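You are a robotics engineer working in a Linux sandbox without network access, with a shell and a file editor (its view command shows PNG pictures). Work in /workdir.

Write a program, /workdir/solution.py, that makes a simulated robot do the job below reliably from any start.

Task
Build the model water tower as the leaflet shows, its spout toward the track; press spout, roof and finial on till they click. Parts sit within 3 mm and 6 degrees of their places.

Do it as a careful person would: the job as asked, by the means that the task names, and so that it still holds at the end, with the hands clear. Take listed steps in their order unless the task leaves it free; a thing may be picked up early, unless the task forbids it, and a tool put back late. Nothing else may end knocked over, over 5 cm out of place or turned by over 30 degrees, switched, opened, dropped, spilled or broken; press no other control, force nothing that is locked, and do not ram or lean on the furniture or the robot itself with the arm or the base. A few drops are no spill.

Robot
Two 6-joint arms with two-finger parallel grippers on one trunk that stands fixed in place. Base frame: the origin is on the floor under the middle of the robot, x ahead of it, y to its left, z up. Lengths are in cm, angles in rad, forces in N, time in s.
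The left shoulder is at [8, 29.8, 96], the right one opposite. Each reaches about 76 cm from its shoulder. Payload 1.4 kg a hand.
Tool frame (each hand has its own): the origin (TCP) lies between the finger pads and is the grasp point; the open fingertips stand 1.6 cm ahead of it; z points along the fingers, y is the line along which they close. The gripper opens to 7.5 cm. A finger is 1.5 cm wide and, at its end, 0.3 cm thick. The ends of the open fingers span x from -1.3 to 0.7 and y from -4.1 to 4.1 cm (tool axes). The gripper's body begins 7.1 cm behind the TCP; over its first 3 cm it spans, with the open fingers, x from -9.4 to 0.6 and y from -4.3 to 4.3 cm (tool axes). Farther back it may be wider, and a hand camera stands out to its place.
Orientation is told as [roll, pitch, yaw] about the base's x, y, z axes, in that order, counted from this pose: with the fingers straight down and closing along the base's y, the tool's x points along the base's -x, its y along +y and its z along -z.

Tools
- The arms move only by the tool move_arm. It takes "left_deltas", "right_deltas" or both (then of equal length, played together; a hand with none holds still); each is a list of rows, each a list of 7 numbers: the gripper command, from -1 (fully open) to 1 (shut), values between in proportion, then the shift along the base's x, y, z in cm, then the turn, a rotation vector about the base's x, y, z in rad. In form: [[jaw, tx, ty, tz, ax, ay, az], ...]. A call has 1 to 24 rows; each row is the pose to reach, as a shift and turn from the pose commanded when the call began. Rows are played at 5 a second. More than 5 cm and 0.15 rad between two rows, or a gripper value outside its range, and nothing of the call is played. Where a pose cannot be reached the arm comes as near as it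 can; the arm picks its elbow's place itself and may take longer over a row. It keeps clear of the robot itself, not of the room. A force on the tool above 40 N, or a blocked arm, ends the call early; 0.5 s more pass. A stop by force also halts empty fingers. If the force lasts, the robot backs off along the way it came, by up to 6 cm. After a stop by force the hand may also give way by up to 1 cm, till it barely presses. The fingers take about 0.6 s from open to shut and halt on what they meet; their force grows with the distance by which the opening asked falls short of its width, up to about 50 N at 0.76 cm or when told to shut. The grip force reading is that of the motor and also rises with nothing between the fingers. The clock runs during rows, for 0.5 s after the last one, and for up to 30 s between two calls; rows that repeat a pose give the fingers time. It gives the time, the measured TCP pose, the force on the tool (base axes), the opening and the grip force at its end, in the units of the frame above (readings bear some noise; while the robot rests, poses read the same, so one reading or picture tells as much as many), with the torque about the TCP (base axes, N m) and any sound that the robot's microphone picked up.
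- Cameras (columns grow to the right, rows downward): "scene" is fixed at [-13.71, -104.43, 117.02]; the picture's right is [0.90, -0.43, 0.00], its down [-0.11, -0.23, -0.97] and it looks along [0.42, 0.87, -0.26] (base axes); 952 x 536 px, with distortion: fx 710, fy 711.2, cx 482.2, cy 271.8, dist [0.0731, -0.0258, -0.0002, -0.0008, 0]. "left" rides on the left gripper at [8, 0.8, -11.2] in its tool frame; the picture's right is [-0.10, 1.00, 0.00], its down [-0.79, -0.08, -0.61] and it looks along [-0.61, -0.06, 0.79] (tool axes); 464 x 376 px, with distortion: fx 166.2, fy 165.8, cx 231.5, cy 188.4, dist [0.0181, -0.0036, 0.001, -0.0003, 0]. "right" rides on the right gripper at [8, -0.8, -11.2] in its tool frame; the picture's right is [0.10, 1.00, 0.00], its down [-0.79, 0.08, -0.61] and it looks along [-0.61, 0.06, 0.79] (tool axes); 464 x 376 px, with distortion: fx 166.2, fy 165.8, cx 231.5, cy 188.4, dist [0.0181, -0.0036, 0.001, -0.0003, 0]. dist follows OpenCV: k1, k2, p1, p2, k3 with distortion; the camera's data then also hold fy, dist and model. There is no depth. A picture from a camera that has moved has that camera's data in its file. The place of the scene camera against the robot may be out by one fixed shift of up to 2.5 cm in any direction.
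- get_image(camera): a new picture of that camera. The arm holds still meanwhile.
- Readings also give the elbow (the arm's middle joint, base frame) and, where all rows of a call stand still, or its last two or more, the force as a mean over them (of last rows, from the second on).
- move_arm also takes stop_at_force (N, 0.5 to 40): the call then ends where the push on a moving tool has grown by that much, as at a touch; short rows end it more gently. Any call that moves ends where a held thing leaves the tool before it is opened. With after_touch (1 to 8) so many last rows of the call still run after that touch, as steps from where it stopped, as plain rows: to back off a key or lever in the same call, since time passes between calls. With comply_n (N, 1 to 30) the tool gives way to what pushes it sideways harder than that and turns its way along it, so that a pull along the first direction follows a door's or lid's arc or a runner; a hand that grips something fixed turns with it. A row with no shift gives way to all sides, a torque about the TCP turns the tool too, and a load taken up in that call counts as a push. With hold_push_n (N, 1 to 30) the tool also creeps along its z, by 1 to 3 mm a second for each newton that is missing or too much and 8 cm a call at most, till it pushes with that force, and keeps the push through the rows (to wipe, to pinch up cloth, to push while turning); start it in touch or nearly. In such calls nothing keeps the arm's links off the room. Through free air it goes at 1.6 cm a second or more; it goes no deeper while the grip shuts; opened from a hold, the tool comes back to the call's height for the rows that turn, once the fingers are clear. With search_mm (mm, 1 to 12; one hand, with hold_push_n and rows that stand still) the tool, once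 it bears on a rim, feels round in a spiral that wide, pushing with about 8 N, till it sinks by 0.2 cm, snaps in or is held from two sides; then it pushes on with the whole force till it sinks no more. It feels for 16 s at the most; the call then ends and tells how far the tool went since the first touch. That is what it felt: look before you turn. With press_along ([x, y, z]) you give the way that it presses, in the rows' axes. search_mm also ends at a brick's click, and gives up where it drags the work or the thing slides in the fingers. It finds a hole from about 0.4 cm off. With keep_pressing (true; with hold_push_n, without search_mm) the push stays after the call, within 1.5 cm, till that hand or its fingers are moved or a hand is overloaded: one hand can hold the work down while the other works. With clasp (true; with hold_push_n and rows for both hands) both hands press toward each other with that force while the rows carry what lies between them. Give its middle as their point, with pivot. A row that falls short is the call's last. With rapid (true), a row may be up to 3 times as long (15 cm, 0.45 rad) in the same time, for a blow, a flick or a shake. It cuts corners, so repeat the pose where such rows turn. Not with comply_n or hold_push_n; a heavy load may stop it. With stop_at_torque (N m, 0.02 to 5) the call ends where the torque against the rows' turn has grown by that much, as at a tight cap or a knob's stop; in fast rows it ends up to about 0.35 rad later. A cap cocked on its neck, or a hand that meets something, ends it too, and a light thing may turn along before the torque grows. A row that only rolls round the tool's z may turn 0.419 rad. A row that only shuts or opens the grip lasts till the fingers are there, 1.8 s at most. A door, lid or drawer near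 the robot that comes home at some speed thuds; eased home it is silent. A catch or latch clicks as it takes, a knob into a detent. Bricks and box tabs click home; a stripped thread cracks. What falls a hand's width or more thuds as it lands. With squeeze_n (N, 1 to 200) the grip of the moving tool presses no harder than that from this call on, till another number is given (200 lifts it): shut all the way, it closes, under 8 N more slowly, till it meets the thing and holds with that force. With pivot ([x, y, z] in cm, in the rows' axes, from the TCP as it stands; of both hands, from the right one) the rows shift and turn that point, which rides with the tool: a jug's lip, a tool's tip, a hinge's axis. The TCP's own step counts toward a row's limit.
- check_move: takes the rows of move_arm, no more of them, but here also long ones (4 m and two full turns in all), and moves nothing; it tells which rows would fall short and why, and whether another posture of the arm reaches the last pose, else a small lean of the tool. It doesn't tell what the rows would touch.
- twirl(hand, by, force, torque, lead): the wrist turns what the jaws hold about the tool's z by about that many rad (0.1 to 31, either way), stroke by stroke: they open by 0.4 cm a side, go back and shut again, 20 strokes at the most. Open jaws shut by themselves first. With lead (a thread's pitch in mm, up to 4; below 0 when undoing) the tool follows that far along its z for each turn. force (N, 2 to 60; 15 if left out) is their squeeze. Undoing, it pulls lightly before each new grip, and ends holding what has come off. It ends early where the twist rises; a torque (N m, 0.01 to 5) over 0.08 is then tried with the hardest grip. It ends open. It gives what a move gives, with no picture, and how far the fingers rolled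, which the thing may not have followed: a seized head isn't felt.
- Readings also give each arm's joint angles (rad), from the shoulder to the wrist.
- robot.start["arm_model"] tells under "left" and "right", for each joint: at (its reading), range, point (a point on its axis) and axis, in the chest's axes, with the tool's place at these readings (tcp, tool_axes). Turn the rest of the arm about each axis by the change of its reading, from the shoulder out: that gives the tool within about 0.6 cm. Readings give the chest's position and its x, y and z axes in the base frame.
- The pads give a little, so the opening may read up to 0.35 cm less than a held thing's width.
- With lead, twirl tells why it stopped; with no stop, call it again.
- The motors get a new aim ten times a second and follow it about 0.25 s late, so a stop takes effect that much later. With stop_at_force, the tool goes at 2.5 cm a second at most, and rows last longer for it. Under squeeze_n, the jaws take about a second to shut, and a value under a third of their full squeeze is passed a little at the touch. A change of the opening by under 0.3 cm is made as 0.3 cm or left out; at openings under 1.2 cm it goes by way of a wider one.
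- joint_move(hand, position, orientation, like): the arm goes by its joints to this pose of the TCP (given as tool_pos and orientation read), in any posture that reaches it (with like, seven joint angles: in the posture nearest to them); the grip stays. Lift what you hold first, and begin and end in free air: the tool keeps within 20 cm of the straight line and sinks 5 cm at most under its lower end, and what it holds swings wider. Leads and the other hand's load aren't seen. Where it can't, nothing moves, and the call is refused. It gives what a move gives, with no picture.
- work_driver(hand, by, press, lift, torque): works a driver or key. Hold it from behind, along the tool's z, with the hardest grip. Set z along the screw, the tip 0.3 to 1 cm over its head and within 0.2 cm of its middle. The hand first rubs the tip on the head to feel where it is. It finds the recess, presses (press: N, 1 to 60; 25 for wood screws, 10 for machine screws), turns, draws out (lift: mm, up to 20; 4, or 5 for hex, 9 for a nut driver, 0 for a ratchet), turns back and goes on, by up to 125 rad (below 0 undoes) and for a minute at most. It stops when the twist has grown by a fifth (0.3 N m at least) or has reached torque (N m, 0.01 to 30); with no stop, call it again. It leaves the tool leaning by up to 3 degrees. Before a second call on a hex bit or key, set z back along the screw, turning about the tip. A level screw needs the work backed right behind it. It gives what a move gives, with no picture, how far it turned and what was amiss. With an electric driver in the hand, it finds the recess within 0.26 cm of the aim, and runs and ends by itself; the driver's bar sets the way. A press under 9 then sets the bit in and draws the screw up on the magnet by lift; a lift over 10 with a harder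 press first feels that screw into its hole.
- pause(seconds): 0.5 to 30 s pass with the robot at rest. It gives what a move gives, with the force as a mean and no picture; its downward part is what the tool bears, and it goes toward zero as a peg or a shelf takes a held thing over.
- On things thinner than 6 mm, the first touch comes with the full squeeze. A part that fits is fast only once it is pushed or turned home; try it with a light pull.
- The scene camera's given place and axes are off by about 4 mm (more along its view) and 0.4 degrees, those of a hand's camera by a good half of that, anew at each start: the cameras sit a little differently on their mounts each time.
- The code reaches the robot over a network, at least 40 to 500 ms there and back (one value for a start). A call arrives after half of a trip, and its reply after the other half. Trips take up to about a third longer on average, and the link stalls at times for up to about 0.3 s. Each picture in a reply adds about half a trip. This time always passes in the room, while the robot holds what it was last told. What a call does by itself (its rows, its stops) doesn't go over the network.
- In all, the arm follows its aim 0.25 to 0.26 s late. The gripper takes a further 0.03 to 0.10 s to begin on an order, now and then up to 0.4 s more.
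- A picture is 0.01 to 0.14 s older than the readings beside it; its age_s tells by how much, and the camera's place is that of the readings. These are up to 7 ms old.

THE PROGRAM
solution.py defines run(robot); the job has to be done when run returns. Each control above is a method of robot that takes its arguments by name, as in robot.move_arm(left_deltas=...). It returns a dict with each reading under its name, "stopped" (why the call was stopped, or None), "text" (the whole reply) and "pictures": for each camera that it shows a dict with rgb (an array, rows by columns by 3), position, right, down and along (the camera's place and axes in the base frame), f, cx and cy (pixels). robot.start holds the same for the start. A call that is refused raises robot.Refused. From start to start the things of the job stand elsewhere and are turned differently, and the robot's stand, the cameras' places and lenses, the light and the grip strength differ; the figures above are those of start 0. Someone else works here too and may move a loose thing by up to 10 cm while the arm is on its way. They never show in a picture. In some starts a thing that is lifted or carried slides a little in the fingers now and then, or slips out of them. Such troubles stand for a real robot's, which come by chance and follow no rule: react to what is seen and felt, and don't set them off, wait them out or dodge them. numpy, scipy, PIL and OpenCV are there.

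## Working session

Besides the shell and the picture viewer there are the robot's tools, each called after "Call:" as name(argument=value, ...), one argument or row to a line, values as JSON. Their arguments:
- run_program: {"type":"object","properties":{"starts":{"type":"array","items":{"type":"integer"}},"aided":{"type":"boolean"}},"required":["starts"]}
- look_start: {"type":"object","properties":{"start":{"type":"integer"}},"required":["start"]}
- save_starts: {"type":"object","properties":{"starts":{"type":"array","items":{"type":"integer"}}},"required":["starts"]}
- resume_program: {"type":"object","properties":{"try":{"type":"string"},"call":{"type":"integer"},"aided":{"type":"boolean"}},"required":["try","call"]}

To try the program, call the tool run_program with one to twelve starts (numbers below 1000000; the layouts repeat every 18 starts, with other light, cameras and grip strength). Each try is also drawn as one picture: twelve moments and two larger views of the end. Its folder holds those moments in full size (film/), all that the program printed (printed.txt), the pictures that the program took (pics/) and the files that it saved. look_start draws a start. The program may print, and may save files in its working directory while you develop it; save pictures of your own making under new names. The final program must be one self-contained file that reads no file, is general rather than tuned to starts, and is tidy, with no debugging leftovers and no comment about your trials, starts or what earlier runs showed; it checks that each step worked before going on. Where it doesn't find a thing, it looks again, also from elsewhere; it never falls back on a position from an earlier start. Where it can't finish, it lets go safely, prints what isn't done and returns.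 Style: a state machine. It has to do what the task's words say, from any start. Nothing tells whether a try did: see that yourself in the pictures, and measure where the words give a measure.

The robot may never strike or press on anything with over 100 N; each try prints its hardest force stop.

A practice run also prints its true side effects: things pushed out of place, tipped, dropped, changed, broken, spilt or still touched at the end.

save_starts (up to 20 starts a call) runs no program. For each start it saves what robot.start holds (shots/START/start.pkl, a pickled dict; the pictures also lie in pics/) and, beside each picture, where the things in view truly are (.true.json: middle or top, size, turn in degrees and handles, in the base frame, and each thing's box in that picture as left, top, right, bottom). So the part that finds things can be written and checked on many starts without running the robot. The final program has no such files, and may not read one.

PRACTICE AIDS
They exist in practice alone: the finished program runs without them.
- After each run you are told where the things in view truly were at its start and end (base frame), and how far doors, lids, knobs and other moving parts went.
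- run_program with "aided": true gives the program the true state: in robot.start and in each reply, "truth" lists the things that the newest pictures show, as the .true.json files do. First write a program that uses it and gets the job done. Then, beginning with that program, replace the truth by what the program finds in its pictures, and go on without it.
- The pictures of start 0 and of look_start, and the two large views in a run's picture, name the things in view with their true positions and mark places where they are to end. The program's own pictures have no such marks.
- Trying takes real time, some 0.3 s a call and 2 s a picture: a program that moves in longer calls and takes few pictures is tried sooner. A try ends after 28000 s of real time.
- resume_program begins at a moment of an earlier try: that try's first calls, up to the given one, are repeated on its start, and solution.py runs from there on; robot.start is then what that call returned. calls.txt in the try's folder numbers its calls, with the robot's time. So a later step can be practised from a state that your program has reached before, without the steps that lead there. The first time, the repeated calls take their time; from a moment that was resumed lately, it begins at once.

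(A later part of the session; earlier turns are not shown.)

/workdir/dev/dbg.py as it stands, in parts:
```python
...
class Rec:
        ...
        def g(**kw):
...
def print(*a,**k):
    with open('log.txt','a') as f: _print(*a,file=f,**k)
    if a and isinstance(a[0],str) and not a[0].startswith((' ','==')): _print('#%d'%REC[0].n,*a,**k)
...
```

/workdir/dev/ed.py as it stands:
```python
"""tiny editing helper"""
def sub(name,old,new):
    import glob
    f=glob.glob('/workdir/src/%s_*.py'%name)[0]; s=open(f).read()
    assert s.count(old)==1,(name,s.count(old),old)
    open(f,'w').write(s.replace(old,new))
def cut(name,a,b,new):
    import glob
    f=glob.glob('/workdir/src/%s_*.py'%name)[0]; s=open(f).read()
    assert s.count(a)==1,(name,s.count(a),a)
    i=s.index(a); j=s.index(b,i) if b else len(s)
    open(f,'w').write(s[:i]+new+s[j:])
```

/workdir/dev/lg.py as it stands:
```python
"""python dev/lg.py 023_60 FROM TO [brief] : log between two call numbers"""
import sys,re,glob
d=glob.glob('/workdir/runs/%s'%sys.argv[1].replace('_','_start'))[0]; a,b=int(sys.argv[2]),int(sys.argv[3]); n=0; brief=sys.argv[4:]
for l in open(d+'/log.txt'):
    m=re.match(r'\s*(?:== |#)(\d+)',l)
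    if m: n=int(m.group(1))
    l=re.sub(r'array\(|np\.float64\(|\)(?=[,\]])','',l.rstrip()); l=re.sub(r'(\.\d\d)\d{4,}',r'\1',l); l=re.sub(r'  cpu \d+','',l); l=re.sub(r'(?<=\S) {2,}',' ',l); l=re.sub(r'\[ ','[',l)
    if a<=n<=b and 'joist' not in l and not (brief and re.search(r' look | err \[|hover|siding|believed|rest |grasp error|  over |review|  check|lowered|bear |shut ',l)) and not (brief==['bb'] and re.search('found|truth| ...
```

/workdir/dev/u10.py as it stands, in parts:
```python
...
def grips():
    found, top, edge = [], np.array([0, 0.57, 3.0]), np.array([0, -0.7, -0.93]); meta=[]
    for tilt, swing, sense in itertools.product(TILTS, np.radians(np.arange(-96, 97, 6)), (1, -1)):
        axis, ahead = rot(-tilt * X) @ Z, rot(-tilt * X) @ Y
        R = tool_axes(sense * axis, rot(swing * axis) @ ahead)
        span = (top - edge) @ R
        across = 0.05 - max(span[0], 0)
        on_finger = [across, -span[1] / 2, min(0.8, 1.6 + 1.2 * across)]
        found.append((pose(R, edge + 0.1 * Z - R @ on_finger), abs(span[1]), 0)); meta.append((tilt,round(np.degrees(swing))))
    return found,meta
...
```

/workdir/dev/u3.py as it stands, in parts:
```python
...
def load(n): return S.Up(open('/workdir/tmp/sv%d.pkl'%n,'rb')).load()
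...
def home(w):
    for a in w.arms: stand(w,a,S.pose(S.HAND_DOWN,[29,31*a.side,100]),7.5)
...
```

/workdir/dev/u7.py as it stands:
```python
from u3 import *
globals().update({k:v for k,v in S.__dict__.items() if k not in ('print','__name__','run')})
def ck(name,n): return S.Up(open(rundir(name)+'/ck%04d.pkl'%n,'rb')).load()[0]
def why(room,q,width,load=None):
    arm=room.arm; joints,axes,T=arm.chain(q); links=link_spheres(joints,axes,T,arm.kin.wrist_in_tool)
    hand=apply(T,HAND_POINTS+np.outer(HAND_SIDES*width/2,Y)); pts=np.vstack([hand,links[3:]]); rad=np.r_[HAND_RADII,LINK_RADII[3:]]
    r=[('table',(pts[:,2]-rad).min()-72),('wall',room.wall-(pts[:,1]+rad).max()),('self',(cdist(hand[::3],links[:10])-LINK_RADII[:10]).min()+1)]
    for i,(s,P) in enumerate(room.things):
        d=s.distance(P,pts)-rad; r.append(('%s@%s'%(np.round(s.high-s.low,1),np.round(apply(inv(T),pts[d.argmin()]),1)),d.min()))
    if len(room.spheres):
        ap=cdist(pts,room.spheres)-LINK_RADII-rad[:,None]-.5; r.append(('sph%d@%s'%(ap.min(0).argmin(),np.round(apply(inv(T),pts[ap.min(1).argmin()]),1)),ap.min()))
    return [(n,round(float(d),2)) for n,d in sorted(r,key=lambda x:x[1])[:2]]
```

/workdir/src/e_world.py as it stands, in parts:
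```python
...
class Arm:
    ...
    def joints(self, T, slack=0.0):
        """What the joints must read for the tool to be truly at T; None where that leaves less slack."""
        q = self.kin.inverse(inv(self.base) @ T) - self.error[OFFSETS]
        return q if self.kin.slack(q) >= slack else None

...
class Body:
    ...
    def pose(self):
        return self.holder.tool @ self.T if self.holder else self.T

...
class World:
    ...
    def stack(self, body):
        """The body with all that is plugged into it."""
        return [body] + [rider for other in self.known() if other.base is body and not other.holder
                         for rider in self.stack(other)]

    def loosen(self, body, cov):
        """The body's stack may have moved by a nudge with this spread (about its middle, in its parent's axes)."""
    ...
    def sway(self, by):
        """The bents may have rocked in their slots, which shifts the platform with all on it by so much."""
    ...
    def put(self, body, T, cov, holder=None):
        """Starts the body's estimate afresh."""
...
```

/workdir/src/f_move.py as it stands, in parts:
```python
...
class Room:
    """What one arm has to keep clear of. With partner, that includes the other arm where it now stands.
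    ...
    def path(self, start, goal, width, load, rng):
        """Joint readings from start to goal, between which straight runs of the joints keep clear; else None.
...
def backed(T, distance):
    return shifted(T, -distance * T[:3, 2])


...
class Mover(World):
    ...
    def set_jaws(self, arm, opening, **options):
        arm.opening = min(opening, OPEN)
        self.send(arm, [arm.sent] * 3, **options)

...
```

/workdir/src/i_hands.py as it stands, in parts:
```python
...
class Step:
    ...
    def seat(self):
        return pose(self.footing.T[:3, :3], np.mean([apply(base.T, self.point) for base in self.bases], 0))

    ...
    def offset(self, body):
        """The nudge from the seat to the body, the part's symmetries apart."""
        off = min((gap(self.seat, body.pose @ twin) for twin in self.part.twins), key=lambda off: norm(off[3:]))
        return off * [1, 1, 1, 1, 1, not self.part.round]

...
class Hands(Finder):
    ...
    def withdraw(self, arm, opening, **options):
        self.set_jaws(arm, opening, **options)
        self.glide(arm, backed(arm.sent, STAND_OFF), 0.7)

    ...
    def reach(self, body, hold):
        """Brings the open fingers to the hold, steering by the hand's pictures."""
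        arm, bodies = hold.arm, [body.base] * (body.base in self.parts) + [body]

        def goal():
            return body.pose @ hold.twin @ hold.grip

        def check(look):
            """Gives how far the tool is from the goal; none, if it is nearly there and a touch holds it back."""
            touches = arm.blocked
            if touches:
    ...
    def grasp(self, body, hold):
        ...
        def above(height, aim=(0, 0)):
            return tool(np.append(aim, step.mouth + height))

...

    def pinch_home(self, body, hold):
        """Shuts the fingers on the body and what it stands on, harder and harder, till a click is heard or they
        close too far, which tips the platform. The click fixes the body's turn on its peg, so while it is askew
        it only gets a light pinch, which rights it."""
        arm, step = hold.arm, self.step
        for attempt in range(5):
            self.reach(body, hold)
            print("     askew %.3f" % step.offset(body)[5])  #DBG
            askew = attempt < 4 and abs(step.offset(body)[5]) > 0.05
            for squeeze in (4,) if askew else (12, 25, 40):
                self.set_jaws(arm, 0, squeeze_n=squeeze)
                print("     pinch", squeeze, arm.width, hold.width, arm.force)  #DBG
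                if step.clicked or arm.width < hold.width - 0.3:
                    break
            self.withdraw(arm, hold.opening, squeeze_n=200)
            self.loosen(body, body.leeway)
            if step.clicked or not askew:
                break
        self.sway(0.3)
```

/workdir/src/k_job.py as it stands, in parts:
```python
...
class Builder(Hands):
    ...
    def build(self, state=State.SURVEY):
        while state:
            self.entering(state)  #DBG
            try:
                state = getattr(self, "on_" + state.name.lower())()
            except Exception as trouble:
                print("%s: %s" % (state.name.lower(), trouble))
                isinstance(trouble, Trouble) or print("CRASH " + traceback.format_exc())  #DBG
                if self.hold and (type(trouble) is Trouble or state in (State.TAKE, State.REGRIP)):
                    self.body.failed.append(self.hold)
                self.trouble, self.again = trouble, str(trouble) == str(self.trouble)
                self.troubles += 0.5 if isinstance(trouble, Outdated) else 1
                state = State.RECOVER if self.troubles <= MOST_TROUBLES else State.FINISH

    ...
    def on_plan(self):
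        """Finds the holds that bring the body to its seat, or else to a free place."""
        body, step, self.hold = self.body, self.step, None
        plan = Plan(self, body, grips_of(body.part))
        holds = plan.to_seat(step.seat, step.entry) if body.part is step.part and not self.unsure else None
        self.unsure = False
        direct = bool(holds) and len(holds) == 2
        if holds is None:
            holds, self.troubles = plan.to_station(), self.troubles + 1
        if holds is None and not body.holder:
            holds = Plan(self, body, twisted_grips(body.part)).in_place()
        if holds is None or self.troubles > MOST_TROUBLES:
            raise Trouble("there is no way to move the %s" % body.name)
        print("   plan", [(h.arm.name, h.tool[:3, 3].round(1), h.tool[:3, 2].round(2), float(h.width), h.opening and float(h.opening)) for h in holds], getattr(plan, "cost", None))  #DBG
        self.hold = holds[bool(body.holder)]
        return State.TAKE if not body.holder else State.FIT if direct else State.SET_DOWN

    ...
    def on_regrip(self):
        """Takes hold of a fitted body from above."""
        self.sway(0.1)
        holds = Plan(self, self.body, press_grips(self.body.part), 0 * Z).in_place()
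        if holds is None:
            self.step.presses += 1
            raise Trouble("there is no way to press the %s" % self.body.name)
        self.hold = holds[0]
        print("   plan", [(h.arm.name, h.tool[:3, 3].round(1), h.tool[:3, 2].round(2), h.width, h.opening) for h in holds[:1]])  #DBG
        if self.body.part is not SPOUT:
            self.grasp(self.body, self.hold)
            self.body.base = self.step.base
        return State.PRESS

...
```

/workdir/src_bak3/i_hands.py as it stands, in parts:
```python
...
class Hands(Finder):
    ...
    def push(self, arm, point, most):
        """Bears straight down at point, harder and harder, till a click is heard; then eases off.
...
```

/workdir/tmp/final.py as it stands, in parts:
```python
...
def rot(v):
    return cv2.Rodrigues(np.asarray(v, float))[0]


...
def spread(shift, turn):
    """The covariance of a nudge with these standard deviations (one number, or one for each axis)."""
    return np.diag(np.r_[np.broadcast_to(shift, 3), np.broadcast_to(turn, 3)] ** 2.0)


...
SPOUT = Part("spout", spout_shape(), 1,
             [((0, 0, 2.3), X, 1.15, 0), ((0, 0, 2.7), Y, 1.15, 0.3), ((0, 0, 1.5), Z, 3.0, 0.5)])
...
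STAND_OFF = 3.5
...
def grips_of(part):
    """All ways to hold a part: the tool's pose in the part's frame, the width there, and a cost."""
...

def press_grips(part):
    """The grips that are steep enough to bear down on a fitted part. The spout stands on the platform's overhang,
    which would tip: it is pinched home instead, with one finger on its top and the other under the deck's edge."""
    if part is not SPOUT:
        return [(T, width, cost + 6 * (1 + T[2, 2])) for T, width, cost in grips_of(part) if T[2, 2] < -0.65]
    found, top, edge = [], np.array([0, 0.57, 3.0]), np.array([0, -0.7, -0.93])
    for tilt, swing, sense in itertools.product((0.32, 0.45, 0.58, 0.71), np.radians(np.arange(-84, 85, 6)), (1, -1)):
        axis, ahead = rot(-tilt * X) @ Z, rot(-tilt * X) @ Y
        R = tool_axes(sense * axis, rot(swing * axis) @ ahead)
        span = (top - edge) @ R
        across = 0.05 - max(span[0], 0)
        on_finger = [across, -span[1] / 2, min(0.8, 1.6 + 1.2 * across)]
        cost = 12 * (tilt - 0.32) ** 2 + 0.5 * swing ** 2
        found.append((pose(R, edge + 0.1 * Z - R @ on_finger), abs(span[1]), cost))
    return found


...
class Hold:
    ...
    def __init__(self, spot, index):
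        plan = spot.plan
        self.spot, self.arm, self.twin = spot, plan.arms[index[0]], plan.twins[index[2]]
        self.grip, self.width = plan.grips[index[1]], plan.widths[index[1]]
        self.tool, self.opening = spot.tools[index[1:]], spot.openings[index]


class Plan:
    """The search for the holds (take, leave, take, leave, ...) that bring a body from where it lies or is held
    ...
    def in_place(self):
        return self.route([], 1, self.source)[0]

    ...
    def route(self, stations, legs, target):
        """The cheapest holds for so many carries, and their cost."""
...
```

```bash
cd /workdir/dev && cat > p41.py <<'E'
from ed import *
cut('g','def press_grips(part):','        axis, ahead =','''def press_grips(part):
    """The grips that are steep enough to bear down on a fitted part."""
    return [(T, width, cost + 6 * (1 + T[2, 2])) for T, width, cost in grips_of(part) if T[2, 2] < -0.65]


def spout_pinches():
    """The spout stands on the platform's overhang, which would tip under a push. It is pinched home instead:
    these grips on the platform have one finger on the spout's top and the other under the deck's edge."""
    found, top, edge = [], np.array([0, -3.33, 3.78]), np.array([0, -4.6, -0.15])
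    for tilt, swing, sense in itertools.product((0.32, 0.39, 0.45, 0.52), np.radians(np.arange(-90, 91, 6)), (1, -1)):
''')
sub('g','cost = 12 * (tilt - 0.32) ** 2 + 0.5 * swing ** 2','cost = 25 * (tilt - 0.32) ** 2 + 0.5 * swing ** 2')
sub('g','''        self.spot, self.arm, self.twin = spot, plan.arms[index[0]], plan.twins[index[2]]''',
'''        self.spot, self.body, self.arm, self.twin = spot, plan.body, plan.arms[index[0]], plan.twins[index[2]]''')
sub('i','[body.base] * (body.base in self.parts) + [body]','[body.base] * (body.base in self.parts) + self.stack(body)')
cut('i','    def pinch_home(self',None,'''    def pinch_home(self, body, hold):
        """Shuts the fingers on the body and the platform under it, harder and harder, till a click is heard or
        they close too far, which tips the platform. The body settles anew on its peg after each pinch.
        The click fixes its turn, so while it is askew it first gets only light pinches."""
        arm, step = hold.arm, self.step
        for attempt in range(4):
            self.reach(self.platform, hold)
            print("     askew %.3f" % step.offset(body)[5])  #DBG
            askew = attempt < 2 and abs(step.offset(body)[5]) > 0.06
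            for squeeze in (4,) if askew else (12, 25, 40):
                self.set_jaws(arm, 0, squeeze_n=squeeze)
                print("     pinch", squeeze, arm.width, hold.width, arm.force)  #DBG
                over = step.clicked or arm.width < hold.width - 0.33
                if over:
                    break
            self.withdraw(arm, hold.opening, squeeze_n=200)
            self.loosen(body, body.leeway)
            if over:
                break
        self.sway(0.3)
''')
sub('k','                    self.body.failed.append(self.hold)','                    self.hold.body.failed.append(self.hold)')
sub('k','            body.failed.append(self.hold)\n            self.doubt','            self.hold.body.failed.append(self.hold)\n            self.doubt')
cut('k','''        """Takes hold of a fitted body from above."""''','''        if holds is None:
            self.step.presses''','''        """Takes hold of a fitted body from above; for the spout, only finds the hold."""
        self.sway(0.1)
        pinch = self.body.part is SPOUT
        body, grips = (self.platform, spout_pinches()) if pinch else (self.body, press_grips(self.body.part))
        holds = Plan(self, body, grips, 0 * Z).in_place()
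''')
sub('k','''        if self.body.part is not SPOUT:
            self.grasp(self.body, self.hold)
            self.body.base = self.step.base
''','''        if not pinch:
            self.grasp(body, self.hold)
            body.base = self.step.base
''')
E
python p41.py && cat > u11.py <<'E'
from u7 import *
G=spout_pinches(); M=list(itertools.product((0.32, 0.39, 0.45, 0.52), np.arange(-90, 91, 6), (1, -1))); rng=np.random.default_rng(0)
for n in sys.argv[1:]:
    if '@' in n:
        w=ck(n.split('@')[0],int(n.split('@')[1])); b=w.steps[4].body
    else:
        w=load(int(n)); used=[]
        for st in w.steps[:5]:
            b=next(b for b in w.parts if b.part is st.part and b not in used); used.append(b); w.put(b,st.seat,spread(.1,.01)); b.base=st.base
    for x in w.bodies: x.riders=[]; x.failed=[]
    home(w); out=[]
    for k in range(4):
        b.T=w.steps[4].seat@pose(rot(np.array([0.1*(k%2),0,rng.normal()*.06])))
        p=Plan(w,w.platform,G,0*Z); h,c=p.route([],1,p.source)
        if not h: out.append('NONE'); continue
        h=h[0]; m=next(m for m,g in zip(M,G) if np.allclose(g[0],h.grip))
        room=Room(w,h.arm); r=room.path(h.arm.q,h.arm.joints(backed(h.tool,STAND_OFF)),h.opening,None,w.rng)
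        out.append('%s t%.2f %+3d o%.1f c%.1f p%s'%(h.arm.name[0],m[0],m[1],h.opening-h.width,c,r and len(r))); w.platform.failed.append(h)
    print('%3s'%n[-3:],' | '.join(out),flush=True)
E
export OMP_NUM_THREADS=1; time python u11.py 040_115@425 0 1 2 3 4 5 6 7 8 9 10 11 12 13 14 15 16 17
```

```text
425 r t0.52 +48 o1.7 c3.2 p3 | l t0.52  +6 o1.7 c4.5 p4 | r t0.52 +66 o1.7 c5.0 p4 | r t0.52 +24 o1.7 c5.8 p3
  0 l t0.39  +0 o1.7 c1.8 p3 | r t0.39  +0 o1.7 c1.8 p3 | l t0.45 -24 o1.7 c2.1 p3 | r t0.32 +30 o1.7 c2.2 p4
  1 r t0.39 -78 o1.7 c4.5 p2 | r t0.52 -60 o1.7 c7.2 p2 | r t0.52 -84 o1.7 c11.1 p2 | r t0.39 -60 o1.7 c15.4 p2
  2 r t0.39  +6 o1.7 c1.8 p3 | l t0.39 -12 o1.7 c1.9 p3 | l t0.39 -24 o1.7 c2.4 p4 | l t0.45 +18 o1.7 c2.4 p4
  3 l t0.32 +90 o1.7 c5.4 p4 | l t0.52 +66 o1.7 c8.9 p2 | l t0.52 +90 o1.7 c11.2 p2 | l t0.32 +78 o1.7 c16.4 p2
  4 l t0.39  -6 o1.7 c1.8 p2 | l t0.32  -6 o1.7 c2.4 p3 | l t0.45 -30 o1.7 c3.0 p2 | l t0.52 -42 o1.7 c7.4 p2
  5 l t0.39  +0 o1.7 c1.8 p3 | l t0.39 +30 o1.7 c2.2 p3 | r t0.39 +78 o1.7 c3.8 p4 | l t0.52 +54 o1.7 c4.3 p3
  6 r t0.39  +0 o1.7 c1.8 p2 | r t0.39 -30 o1.7 c2.2 p3 | r t0.39 -24 o1.7 c2.4 p3 | l t0.52 -36 o1.7 c3.0 p3
  7 r t0.52 +42 o1.7 c3.2 p3 | l t0.52  +6 o1.7 c3.9 p4 | r t0.52 +54 o1.7 c4.9 p3 | r t0.39 +60 o1.7 c5.1 p4
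  8 r t0.39  +0 o1.7 c1.8 p4 | r t0.39  +0 o1.7 c1.8 p3 | l t0.39 -12 o1.7 c1.8 p3 | r t0.39 -30 o1.7 c2.2 p3
  9 l t0.32 +72 o1.7 c3.4 p2 | l t0.52 +48 o1.7 c4.5 p2 | l t0.52 +84 o1.7 c8.0 p3 | l t0.32 +72 o1.0 c8.6 p3
 10 r t0.39  +0 o1.7 c1.8 p4 | r t0.39  +0 o1.7 c1.8 p3 | r t0.39 -30 o1.7 c2.2 p3 | r t0.39 -30 o1.7 c2.2 p3
 11 r t0.39  +0 o1.7 c1.8 p2 | r t0.45 -30 o1.7 c2.4 p3 | r t0.52 +24 o1.7 c2.9 p2 | r t0.39 -18 o1.7 c3.4 p4
 12 l t0.39  +0 o1.7 c1.8 p3 | r t0.39  +0 o1.7 c1.8 p3 | r t0.39  +0 o1.7 c1.8 p3 | l t0.39 -30 o1.7 c2.2 p3
 13 l t0.45  +0 o1.7 c1.9 p3 | r t0.45  +0 o1.7 c1.9 p4 | r t0.45 +30 o1.7 c2.4 p4 | l t0.52 +30 o1.7 c2.8 p3
 14 r t0.39  +0 o1.7 c1.8 p2 | r t0.39  +0 o1.7 c1.8 p4 | r t0.39 -30 o1.7 c2.2 p3 | r t0.39 -30 o1.7 c2.2 p3
 15 r t0.39  +0 o1.7 c1.8 p2 | r t0.39 -30 o1.7 c2.2 p3 | r t0.32 -36 o1.7 c3.1 p3 | l t0.39 -66 o1.7 c3.2 p3
 16 r t0.39  +0 o1.7 c1.8 p2 | r t0.32  +0 o1.7 c2.8 p3 | r t0.52 +24 o1.7 c2.9 p2 | r t0.39 +36 o1.7 c7.0 p2
 17 l t0.45  +6 o1.7 c2.2 p2 | l t0.52 +36 o1.7 c2.9 p3 | l t0.32 +42 o1.7 c7.1 p3 | l t0.52 +18 o1.7 c8.1 p2
real	0m17.221s
user	0m16.884s
sys	0m0.297s
```

```bash
cd /workdir/dev && python - <<'E'
from ed import *
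sub('g','cost = 25 * (tilt','cost = 50 * (tilt')
E
export OMP_NUM_THREADS=1; python u11.py 040_115@425 7 17 13 0; cd ..; python dev/build.py && python dev/build.py final out=/workdir/tmp/final.py && python dev/lint.py tmp/final.py; grep -n "^RESUME\|^STOP" solution.py
```

```text
425 r t0.45 +54 o1.7 c4.0 p4 | l t0.52  +6 o1.7 c5.5 p5 | r t0.52 +30 o1.7 c5.8 p3 | r t0.52 +66 o1.7 c6.0 p4
  7 r t0.45 +54 o1.7 c3.9 p4 | l t0.52  +6 o1.7 c4.9 p4 | r t0.52 +30 o1.7 c5.5 p4 | r t0.52 +54 o1.7 c5.9 p3
 17 l t0.45  +6 o1.7 c2.7 p2 | l t0.39 +42 o1.7 c3.5 p3 | l t0.52 +24 o1.7 c6.6 p2 | l t0.32 +12 o1.7 c11.0 p2
 13 l t0.45  +0 o1.7 c2.4 p3 | r t0.45  +0 o1.7 c2.4 p4 | r t0.45 +30 o1.7 c2.8 p4 | l t0.45 +30 o1.7 c3.4 p3
  0 l t0.32  +0 o1.7 c1.9 p4 | r t0.32  +0 o1.7 c1.9 p3 | r t0.32 +30 o1.7 c2.2 p4 | r t0.32 +30 o1.7 c2.3 p4
unused def run 2824
unused arg hear arm 1414
unused arg hear sound 1414
2863:RESUME=None
2864:STOP=0
```

Call:
run_program(
  starts=[133,135,137,140,143,127,129,139,128,126,142,138],
  aided=true,
)

```text
start 133: the program ran to its end; ended at 955 s after 610 calls; force stops 0; side effects: none; picture: runs/042_start133/film.png
truly, at the start (base frame, cm): water tower footing middle [34.5, 0.5, 73.0], turned -66.0 degrees; frost casing middle [37.9, -24.0, 76.1], turned -62.0 degrees; trestle bent middle [33.4, -18.8, 76.6], turned -86.0 degrees; trestle bent middle [43.3, -18.1, 76.6], turned -86.0 degrees; tank platform middle [27.4, 30.4, 74.1], turned -81.0 degrees; water tank middle [49.9, 33.3, 74.9], turned 169.0 degrees; tower ladder middle [44.0, -28.0, 79.2], turned -86.0 degrees; water spout middle [36.0, 15.6, 73.2], turned -116.0 degrees; tank roof middle [48.9, 15.7, 74.2], turned -23.0 degrees; roof finial middle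 [37.7, 36.6, 72.6], turned 23.0 degrees; trestle parts rack middle [38.7, -22.9, 72.8], turned -86.0 degrees; tank parts rack middle [37.5, 26.0, 72.8], turned -90.0 degrees; water tower leaflet middle [65.7, 8.8, 85.3], turned -85.0 degrees
truly, at the end (base frame, cm): water tower footing middle [34.5, 0.5, 73.0], turned -66.0 degrees; frost casing middle [36.1, 1.2, 76.7], turned -66.0 degrees; trestle bent middle [38.0, 2.1, 77.0], turned -66.0 degrees; trestle bent middle [34.2, 0.4, 77.0], turned -66.0 degrees; tank platform middle [35.4, 1.0, 81.0], turned -66.0 degrees; water tank middle [36.1, 1.3, 83.5], turned 135.0 degrees; tower ladder middle [39.5, 2.7, 79.6], turned -64.0 degrees; water spout middle [31.1, -1.0, 82.6], turned -65.0 degrees; tank roof middle [36.1, 1.3, 87.2], turned -1.0 degrees; roof finial middle [36.1, 1.3, 89.4], turned 105.0 degrees; tank parts rack middle [37.5, 26.0, 72.8], turned -90.0 degrees; trestle parts rack middle [38.7, -22.9, 72.8], turned -86.0 degrees
#610 the water tower is built

start 135: the program ran to its end; ended at 970 s after 676 calls; force stops 0; side effects: none; picture: runs/042_start135/film.png
truly, at the start (base frame, cm): water tower footing middle [54.5, 3.4, 73.0], turned 132.0 degrees; frost casing middle [45.9, -24.4, 76.1], turned 138.0 degrees; trestle bent middle [37.5, -18.5, 76.6], turned -90.0 degrees; trestle bent middle [47.5, -18.5, 76.6], turned -90.0 degrees; tank platform middle [38.6, 36.9, 73.8], turned -40.0 degrees; water tank middle [54.2, 28.7, 75.0], turned 16.0 degrees; tower ladder middle [47.5, -28.5, 79.2], turned -90.0 degrees; water spout middle [33.3, 23.4, 73.2], turned -166.0 degrees; tank roof middle [45.1, 19.6, 74.3], turned -121.0 degrees; roof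 finial middle [31.5, 18.7, 73.2], turned 67.0 degrees; tank parts rack middle [42.5, 26.0, 72.8], turned -90.0 degrees; trestle parts rack middle [42.5, -23.0, 72.8], turned -90.0 degrees
truly, at the end (base frame, cm): water tower footing middle [54.5, 3.4, 73.0], turned 132.0 degrees; frost casing middle [53.2, 2.2, 76.7], turned -138.0 degrees; trestle bent middle [51.6, 0.8, 77.0], turned -48.0 degrees; trestle bent middle [54.8, 3.6, 77.0], turned -48.0 degrees; tank platform middle [53.8, 2.7, 81.0], turned 132.0 degrees; water tank middle [53.2, 2.2, 83.5], turned 10.0 degrees; tower ladder middle [50.5, -0.3, 79.6], turned -47.0 degrees; water spout middle [57.3, 5.7, 82.6], turned 128.0 degrees; tank roof middle [53.2, 2.2, 87.2], turned 178.0 degrees; roof finial middle [53.2, 2.2, 89.4], turned -117.0 degrees; tank parts rack middle [42.5, 26.0, 72.8], turned -90.0 degrees; trestle parts rack middle [42.5, -23.0, 72.8], turned -90.0 degrees
#283 take: the plan for the left hand is out of date
#676 the water tower is built

start 137: the program ran to its end; ended at 1139 s after 658 calls; force stops 0; side effects: none; picture: runs/042_start137/film.png
truly, at the start (base frame, cm): water tower footing middle [40.5, 6.6, 73.0], turned -3.0 degrees; frost casing middle [40.2, -20.6, 76.1], turned -22.0 degrees; trestle bent middle [37.5, -13.5, 76.6], turned -90.0 degrees; trestle bent middle [47.5, -13.5, 76.6], turned -90.0 degrees; tank platform middle [54.9, 21.5, 73.4], turned -26.0 degrees; water tank middle [50.3, 38.5, 75.1], turned -43.0 degrees; tower ladder middle [47.5, -23.5, 79.2], turned -90.0 degrees; water spout middle [41.0, 38.8, 73.5], turned 95.0 degrees; tank roof middle [43.4, 20.8, 74.3], turned 109.0 degrees; roof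 finial middle [48.5, 31.3, 73.2], turned -4.0 degrees; trestle parts rack middle [42.5, -18.0, 72.8], turned -90.0 degrees; tank parts rack middle [42.5, 30.1, 72.8], turned -85.0 degrees; water tower leaflet middle [74.5, -4.2, 85.3], turned -91.0 degrees
truly, at the end (base frame, cm): water tower footing middle [40.5, 6.6, 73.0], turned -3.0 degrees; frost casing middle [40.6, 8.4, 76.7], turned -95.0 degrees; trestle bent middle [40.7, 10.6, 77.0], turned 177.0 degrees; trestle bent middle [40.4, 6.3, 77.0], turned -3.0 degrees; tank platform middle [40.6, 7.7, 81.0], turned -4.0 degrees; water tank middle [40.6, 8.4, 83.5], turned -88.0 degrees; tower ladder middle [40.8, 12.2, 79.6], turned -4.0 degrees; water spout middle [40.3, 3.0, 82.6], turned -3.0 degrees; tank roof middle [40.6, 8.4, 87.2], turned 107.0 degrees; roof finial middle [40.6, 8.4, 89.4], turned -179.0 degrees; tank parts rack middle [42.5, 30.1, 72.8], turned -85.0 degrees; trestle parts rack middle [42.5, -18.0, 72.8], turned -90.0 degrees
#263 take: the plan for the left hand is out of date
#658 the water tower is built

start 140: the simulator could not run this start; take another

start 143: the program ran to its end; ended at 814 s after 419 calls; force stops 0; side effects: none; picture: runs/042_start143/film.png
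truly, at the start (base frame, cm): water tower footing middle [33.5, 6.7, 73.0], turned 153.0 degrees; frost casing middle [31.7, -26.9, 76.1], turned -12.0 degrees; trestle bent middle [27.7, -13.9, 76.6], turned -90.0 degrees; trestle bent middle [37.7, -13.9, 76.6], turned -90.0 degrees; tank platform middle [26.0, 31.9, 74.1], turned 45.0 degrees; water tank middle [44.4, 37.7, 74.9], turned 75.0 degrees; tower ladder middle [37.8, -23.9, 79.2], turned -90.0 degrees; water spout middle [27.7, 23.2, 73.2], turned -98.0 degrees; tank roof middle [35.8, 31.7, 74.3], turned 78.0 degrees; roof finial middle [35.5, 22.0, 73.2], turned 11.0 degrees; trestle parts rack middle [32.7, -18.4, 72.8], turned -90.0 degrees; tank parts rack middle [32.9, 30.5, 72.8], turned -84.0 degrees; water tower leaflet middle [65.6, -3.6, 85.3], turned -90.0 degrees
truly, at the end (base frame, cm): water tower footing middle [33.5, 6.7, 73.0], turned 153.0 degrees; frost casing middle [32.7, 5.1, 76.7], turned -118.0 degrees; trestle bent middle [31.7, 3.2, 77.0], turned -28.0 degrees; trestle bent middle [33.7, 7.0, 77.0], turned -28.0 degrees; tank platform middle [33.1, 5.8, 81.0], turned 153.0 degrees; water tank middle [44.4, 37.7, 74.9], turned 75.0 degrees; tower ladder middle [37.8, -23.9, 79.2], turned -90.0 degrees; water spout middle [46.7, 21.3, 72.7], turned 0.0 degrees; tank roof middle [35.8, 31.7, 74.3], turned 78.0 degrees; roof finial middle [35.5, 22.0, 73.2], turned 11.0 degrees; tank parts rack middle [32.9, 30.5, 72.8], turned -84.0 degrees; trestle parts rack middle [32.7, -18.4, 72.8], turned -90.0 degrees
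#417 plan: there is no way to move the spout
#419 not done: spout, tank, roof, finial, ladder

start 127: the simulator could not run this start; take another

start 129: the simulator could not run this start; take another

start 139: the simulator could not run this start; take another

start 128: the program ran to its end; ended at 1066 s after 565 calls; force stops 0; side effects: none; picture: runs/042_start128/film.png
truly, at the start (base frame, cm): water tower footing middle [40.4, -8.3, 73.0], turned -103.0 degrees; frost casing middle [37.8, -33.9, 76.1], turned 97.0 degrees; trestle bent middle [37.5, -28.5, 76.6], turned -90.0 degrees; trestle bent middle [47.5, -28.5, 76.6], turned -90.0 degrees; tank platform middle [40.8, 22.8, 74.4], turned 88.0 degrees; water tank middle [52.8, 18.1, 75.1], turned -106.0 degrees; tower ladder middle [47.5, -38.5, 79.2], turned -90.0 degrees; water spout middle [47.0, 21.6, 73.2], turned -126.0 degrees; tank roof middle [39.6, 5.6, 74.2], turned 79.0 degrees; trestle parts rack middle [42.5, -33.0, 72.8], turned -90.0 degrees; tank parts rack middle [45.5, 15.0, 72.8], turned -106.0 degrees
truly, at the end (base frame, cm): water tower footing middle [40.4, -8.3, 73.0], turned -103.0 degrees; frost casing middle [42.2, -8.6, 76.7], turned 168.0 degrees; trestle bent middle [44.2, -9.1, 77.0], turned -103.0 degrees; trestle bent middle [40.1, -8.2, 77.0], turned -103.0 degrees; tank platform middle [41.4, -8.5, 81.0], turned -103.0 degrees; water tank middle [42.2, -8.7, 83.5], turned -147.0 degrees; tower ladder middle [45.8, -9.5, 79.6], turned -103.0 degrees; water spout middle [36.9, -7.6, 82.6], turned -99.0 degrees; tank roof middle [42.2, -8.7, 87.2], turned -100.0 degrees; roof finial middle [42.2, -8.7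, 89.4], turned -175.0 degrees; trestle parts rack middle [42.5, -33.0, 72.8], turned -90.0 degrees; tank parts rack middle [45.5, 15.0, 72.8], turned -106.0 degrees
#235 take: the right arm cannot reach there
#565 the water tower is built

start 126: the simulator could not run this start; take another

start 142: the program ran to its end; ended at 1390 s after 752 calls; force stops 0; side effects: none; picture: runs/042_start142/film.png
truly, at the start (base frame, cm): water tower footing middle [31.1, 10.2, 73.0], turned -2.0 degrees; frost casing middle [37.3, -3.5, 73.0], turned -168.0 degrees; trestle bent middle [33.2, -13.5, 76.6], turned -88.0 degrees; trestle bent middle [43.2, -13.1, 76.6], turned -88.0 degrees; tank platform middle [31.6, 40.3, 73.9], turned -68.0 degrees; water tank middle [49.8, 33.2, 75.1], turned -136.0 degrees; tower ladder middle [43.6, -23.1, 79.2], turned -88.0 degrees; water spout middle [31.8, 29.0, 73.2], turned -10.0 degrees; tank roof middle [43.6, 25.2, 74.3], turned 164.0 degrees; roof finial middle [27.4, 30.5, 72.6], turned -58.0 degrees; tank parts rack middle [41.2, 31.8, 72.8], turned -101.0 degrees; trestle parts rack middle [38.4, -17.8, 72.8], turned -88.0 degrees
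truly, at the end (base frame, cm): water tower footing middle [31.1, 10.2, 73.0], turned -2.0 degrees; frost casing middle [31.2, 12.0, 76.7], turned -2.0 degrees; trestle bent middle [31.2, 14.1, 77.0], turned 178.0 degrees; trestle bent middle [31.1, 9.9, 77.0], turned -2.0 degrees; tank platform middle [31.1, 11.2, 81.0], turned -1.0 degrees; water tank middle [31.1, 11.9, 83.5], turned -4.0 degrees; tower ladder middle [31.2, 15.7, 79.6], turned 178.0 degrees; water spout middle [31.0, 6.5, 82.6], turned -2.0 degrees; tank roof middle [31.1, 11.9, 87.2], turned -48.0 degrees; roof finial middle [31.1, 11.9, 89.4], turned -133.0 degrees; tank parts rack middle [41.2, 31.8, 72.8], turned -101.0 degrees; trestle parts rack middle [38.4, -17.8, 72.8], turned -88.0 degrees
#223 inspect: the spout is not where it was
#367 fit: there is no clear way for the left arm
#752 the water tower is built

start 138: the simulator could not run this start; take another
```

```bash
cd /workdir && cp -r src src_bak11 && wc -l src/* && ls tries 2>/dev/null | tail; ls
```

```text
      0 src/__pycache__
    182 src/a_geom.py
    179 src/b_shape.py
    264 src/c_view.py
    210 src/d_parts.py
    442 src/e_world.py
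    301 src/f_move.py
    249 src/g_grasp.py
    319 src/h_find.py
      7 src/head.txt
    379 src/i_hands.py
    332 src/k_job.py
   2864 total
dev
m.png
m1.png
m2.png
m3.png
m_casing.png
m_finial.png
m_roof.png
m_spout.png
pics
runs
shots
solution.py
src
src_bak1
src_bak10
src_bak11
src_bak2
src_bak3
src_bak4
src_bak5
src_bak6
src_bak7
src_bak8
src_bak9
start0
tmp
tt.pywc: src/__pycache__: Is a directory
```

```bash
cd /workdir && python dev/lg.py 042_143 200 419 b | cut -c1-220 | tail -150
```

```text
     home sunk 0.63 [-1.4 0.7 7.6] 81.99 []
== 213 RELEASE platform
  lean -0.11
== 219 CHECK platform
== 221 CHOOSE platform
      truth [33.1 5.8 81. ] (153.0, 0) est [32.829 6.341 81.032] 153 0
== 221 INSPECT spout
      found 58 spout [27.52 23.776 73.152] [-0.984 -0.177 -0.002] 0.62/67 0.76/49
      found 55 spout [27.431 23.855 73.204] [-0.984 -0.178 0.005] 0.57/67 0.67/60
== 227 PLAN spout
      truth [27.7 23.2 73.2] (-97.0, 90) est [27.43 23.842 73.187] -72 90
   plan [('left', [27.2, 25.3, 74.7], [-0.01, 0.02, -1. ], 3.0, 4.7, ('left', [50.2, 11.3, 74. ], [0., 0., -1.], 3.0, 4.7] inf
== 227 TAKE spout
== 240 PLAN spout
   plan [('left', [27.2, 25.3, 77. ], [-0.01, 0.01, -1. ], 2.91, None, ('left', [50.3, 11.4, 74.1], [0.01, 0.01, -1. ], 2.91, 4.61] inf
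== 240 SET_DOWN spout
== 250 CHOOSE spout
      truth [49.6 9.4 72.6] (-139.0, 90) est [49.345 9.992 72.452] -118 90
== 250 INSPECT spout
         ('tank rack', 1, 13.1, 43, 0.41, 0.71, 0.59, 'TAKEN')
      found 80 spout [49.91 9.916 72.691] [-0.869 0.494 -0.022] 0.69/67 0.69/59
      found 68 spout [49.646 9.945 72.531] [-0.848 0.529 -0.011] 0.69/61 0.51/67
== 256 PLAN spout
      truth [49.6 9.4 72.6] (-139.0, 90) est [49.648 9.937 72.569] 174 90
   plan [('left', [50.5, 11.2, 74. ], [0.01, -0. , -1. ], 3.0, 4.7, ('left', [50.2, 11.4, 74. ], [0., 0., -1.], 3.0, 4.7] inf
== 256 TAKE spout
== 268 PLAN spout
   plan [('left', [50.2, 11.2, 76.1], [-0.02, -0.05, -1. ], 2.91, None, ('left', [48. , 22.7, 74.1], [-0. , -0.03, -1. ], 2.91, 4.61] inf
== 268 SET_DOWN spout
== 277 CHOOSE spout
      truth [48.1 20.5 72.6] (-110.0, 90) est [47.942 21.028 72.322] -25 90
== 277 INSPECT spout
      found 78 spout [47.975 21.077 72.591] [-1. 0.015 -0.007] 0.62/66 0.77/59
      found 76 spout [47.964 21.111 72.485] [-1. 0.013 -0.006] 0.62/66 0.75/59
== 282 PLAN spout
      truth [48.1 20.5 72.6] (-110.0, 90) est [47.987 21.113 72.56 ] 109 90
   plan [('left', [48.1, 22.7, 74. ], [0. , -0.01, -1. ], 3.0, 4.7, ('left', [48. , 22.6, 74. ], [-0., -0., -1.], 3.0, 4.7] inf
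== 282 TAKE spout
== 292 PLAN spout
   plan [('left', [48. , 22.8, 76.2], [0.01, -0. , -1. ], 2.91, None, ('left', [47.5, 21.6, 74. ], [-0. , 0.03, -1. ], 2.91, 4.61] inf
== 292 SET_DOWN spout
== 303 CHOOSE spout
      truth [47.9 22.7 72.6] (70.0, 90) est [47.578 23.108 72.371] -172 90
== 303 INSPECT spout
      found 74 spout [47.682 23.398 72.659] [1. -0.023 0.008] 0.73/65 0.59/59
      found 72 spout [47.629 23.251 72.573] [1. -0.023 0.007] 0.64/59 0.71/66
== 309 PLAN spout
      truth [47.9 22.7 72.6] (70.0, 90) est [47.633 23.221 72.571] -101 90
   plan [('left', [47.5, 21.6, 74. ], [0.01, 0.04, -1. ], 3.0, 4.7, ('left', [47.5, 21.6, 74. ], [0., 0., -1.], 3.0, 4.7] inf
== 309 TAKE spout
== 319 PLAN spout
   plan [('left', [47.5, 21.8, 76.1], [-0. , 0.04, -1. ], 2.91, None, ('left', [47.7, 21.5, 74. ], [-0.02, 0.01, -1. ], 2.91, 4.61] inf
== 319 SET_DOWN spout
== 328 CHOOSE spout
      truth [47.3 22.4 72.6] (100.0, 90) est [46.98 22.964 72.442] -132 90
== 328 INSPECT spout
      found 77 spout [46.966 23.133 72.742] [0.869 0.494 -0.011] 0.76/68 0.57/60
      found 74 spout [46.966 23.067 72.613] [0.869 0.494 -0.01 ] 0.73/67 0.60/60
== 336 PLAN spout
      truth [47.3 22.4 72.6] (100.0, 90) est [47.001 23.038 72.577] -54 90
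   plan [('left', [47.7, 21.6, 74. ], [-0.02, 0.03, -1. ], 3.0, 4.7, ('left', [47.7, 21.6, 74. ], [-0., 0., -1.], 3.0, 4.7] inf
== 336 TAKE spout
== 348 PLAN spout
   plan [('left', [47.6, 21.6, 76.3], [-0.02, 0.03, -1. ], 2.91, None, ('left', [49.2, 10.8, 74.1], [-0. , 0.01, -1. ], 2.91, 4.61] inf
== 348 SET_DOWN spout
== 357 CHOOSE spout
      truth [50.5 11.5 72.6] (40.0, 90) est [50.136 12.205 72.36 ] -121 90
== 357 INSPECT spout
      found 79 spout [50.16 12.162 72.491] [0.859 -0.511 -0.01 ] 0.68/60 0.66/67
      found 78 spout [50.204 12.133 72.601] [0.86 -0.51 -0.013] 0.68/66 0.67/60
== 365 PLAN spout
      truth [50.5 11.5 72.6] (40.0, 90) est [50.188 12.141 72.561] -112 90
   plan [('left', [49.3, 10.8, 74. ], [0.01, 0.02, -1. ], 3.0, 4.7, ('left', [48. , 21.6, 74. ], [-0., 0., -1.], 3.0, 4.7] inf
== 365 TAKE spout
== 375 PLAN spout
   plan [('left', [49.2, 10.8, 76.1], [0. , 0.03, -1. ], 2.92, None, ('left', [47.8, 21.7, 74. ], [-0.02, -0. , -1. ], 2.92, 4.62] inf
== 375 SET_DOWN spout
== 385 CHOOSE spout
      truth [46.9 22. 72.6] (130.0, 90) est [46.709 22.47 72.32 ] -23 90
== 385 INSPECT spout
      found 80 spout [46.628 22.586 72.53 ] [0.511 0.859 -0.005] 0.70/60 0.70/65
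      found 47 spout [47.935 21.797 74.149] [-0.489 -0.872 0.025] 0.61/58 0.38/61!
== 392 PLAN spout
      truth [46.9 22. 72.6] (130.0, 90) est [46.657 22.568 72.566] -20 90
   plan [('left', [48. , 21.7, 74. ], [-0.01, 0. , -1. ], 3.0, 4.7, ('left', [48. , 21.6, 74. ], [-0., 0., -1.], 3.0, 4.7] inf
== 392 TAKE spout
== 402 PLAN spout
   plan [('left', [48. , 21.6, 76.3], [-0.01, 0. , -1. ], 2.91, None, ('left', [48.2, 21.8, 74.2], [-0.01, -0.01, -1. ], 2.91, 4.61] inf
== 402 SET_DOWN spout
== 411 CHOOSE spout
      truth [46.7 21.3 72.7] (0.0, 90) est [46.625 21.949 72.538] 4 90
== 411 INSPECT spout
      found 70 spout [46.417 21.845 72.801] [0.009 1. -0.01 ] 0.63/63 0.63/60
      found 68 spout [46.476 21.915 72.681] [0.009 1. -0.002] 0.64/64 0.63/60
== 417 PLAN spout
      truth [46.7 21.3 72.7] (0.0, 90) est [46.504 21.937 72.593] -4 90
plan: there is no way to move the spout
== 417 FINISH spout
not done: spout, tank, roof, finial, ladder
```

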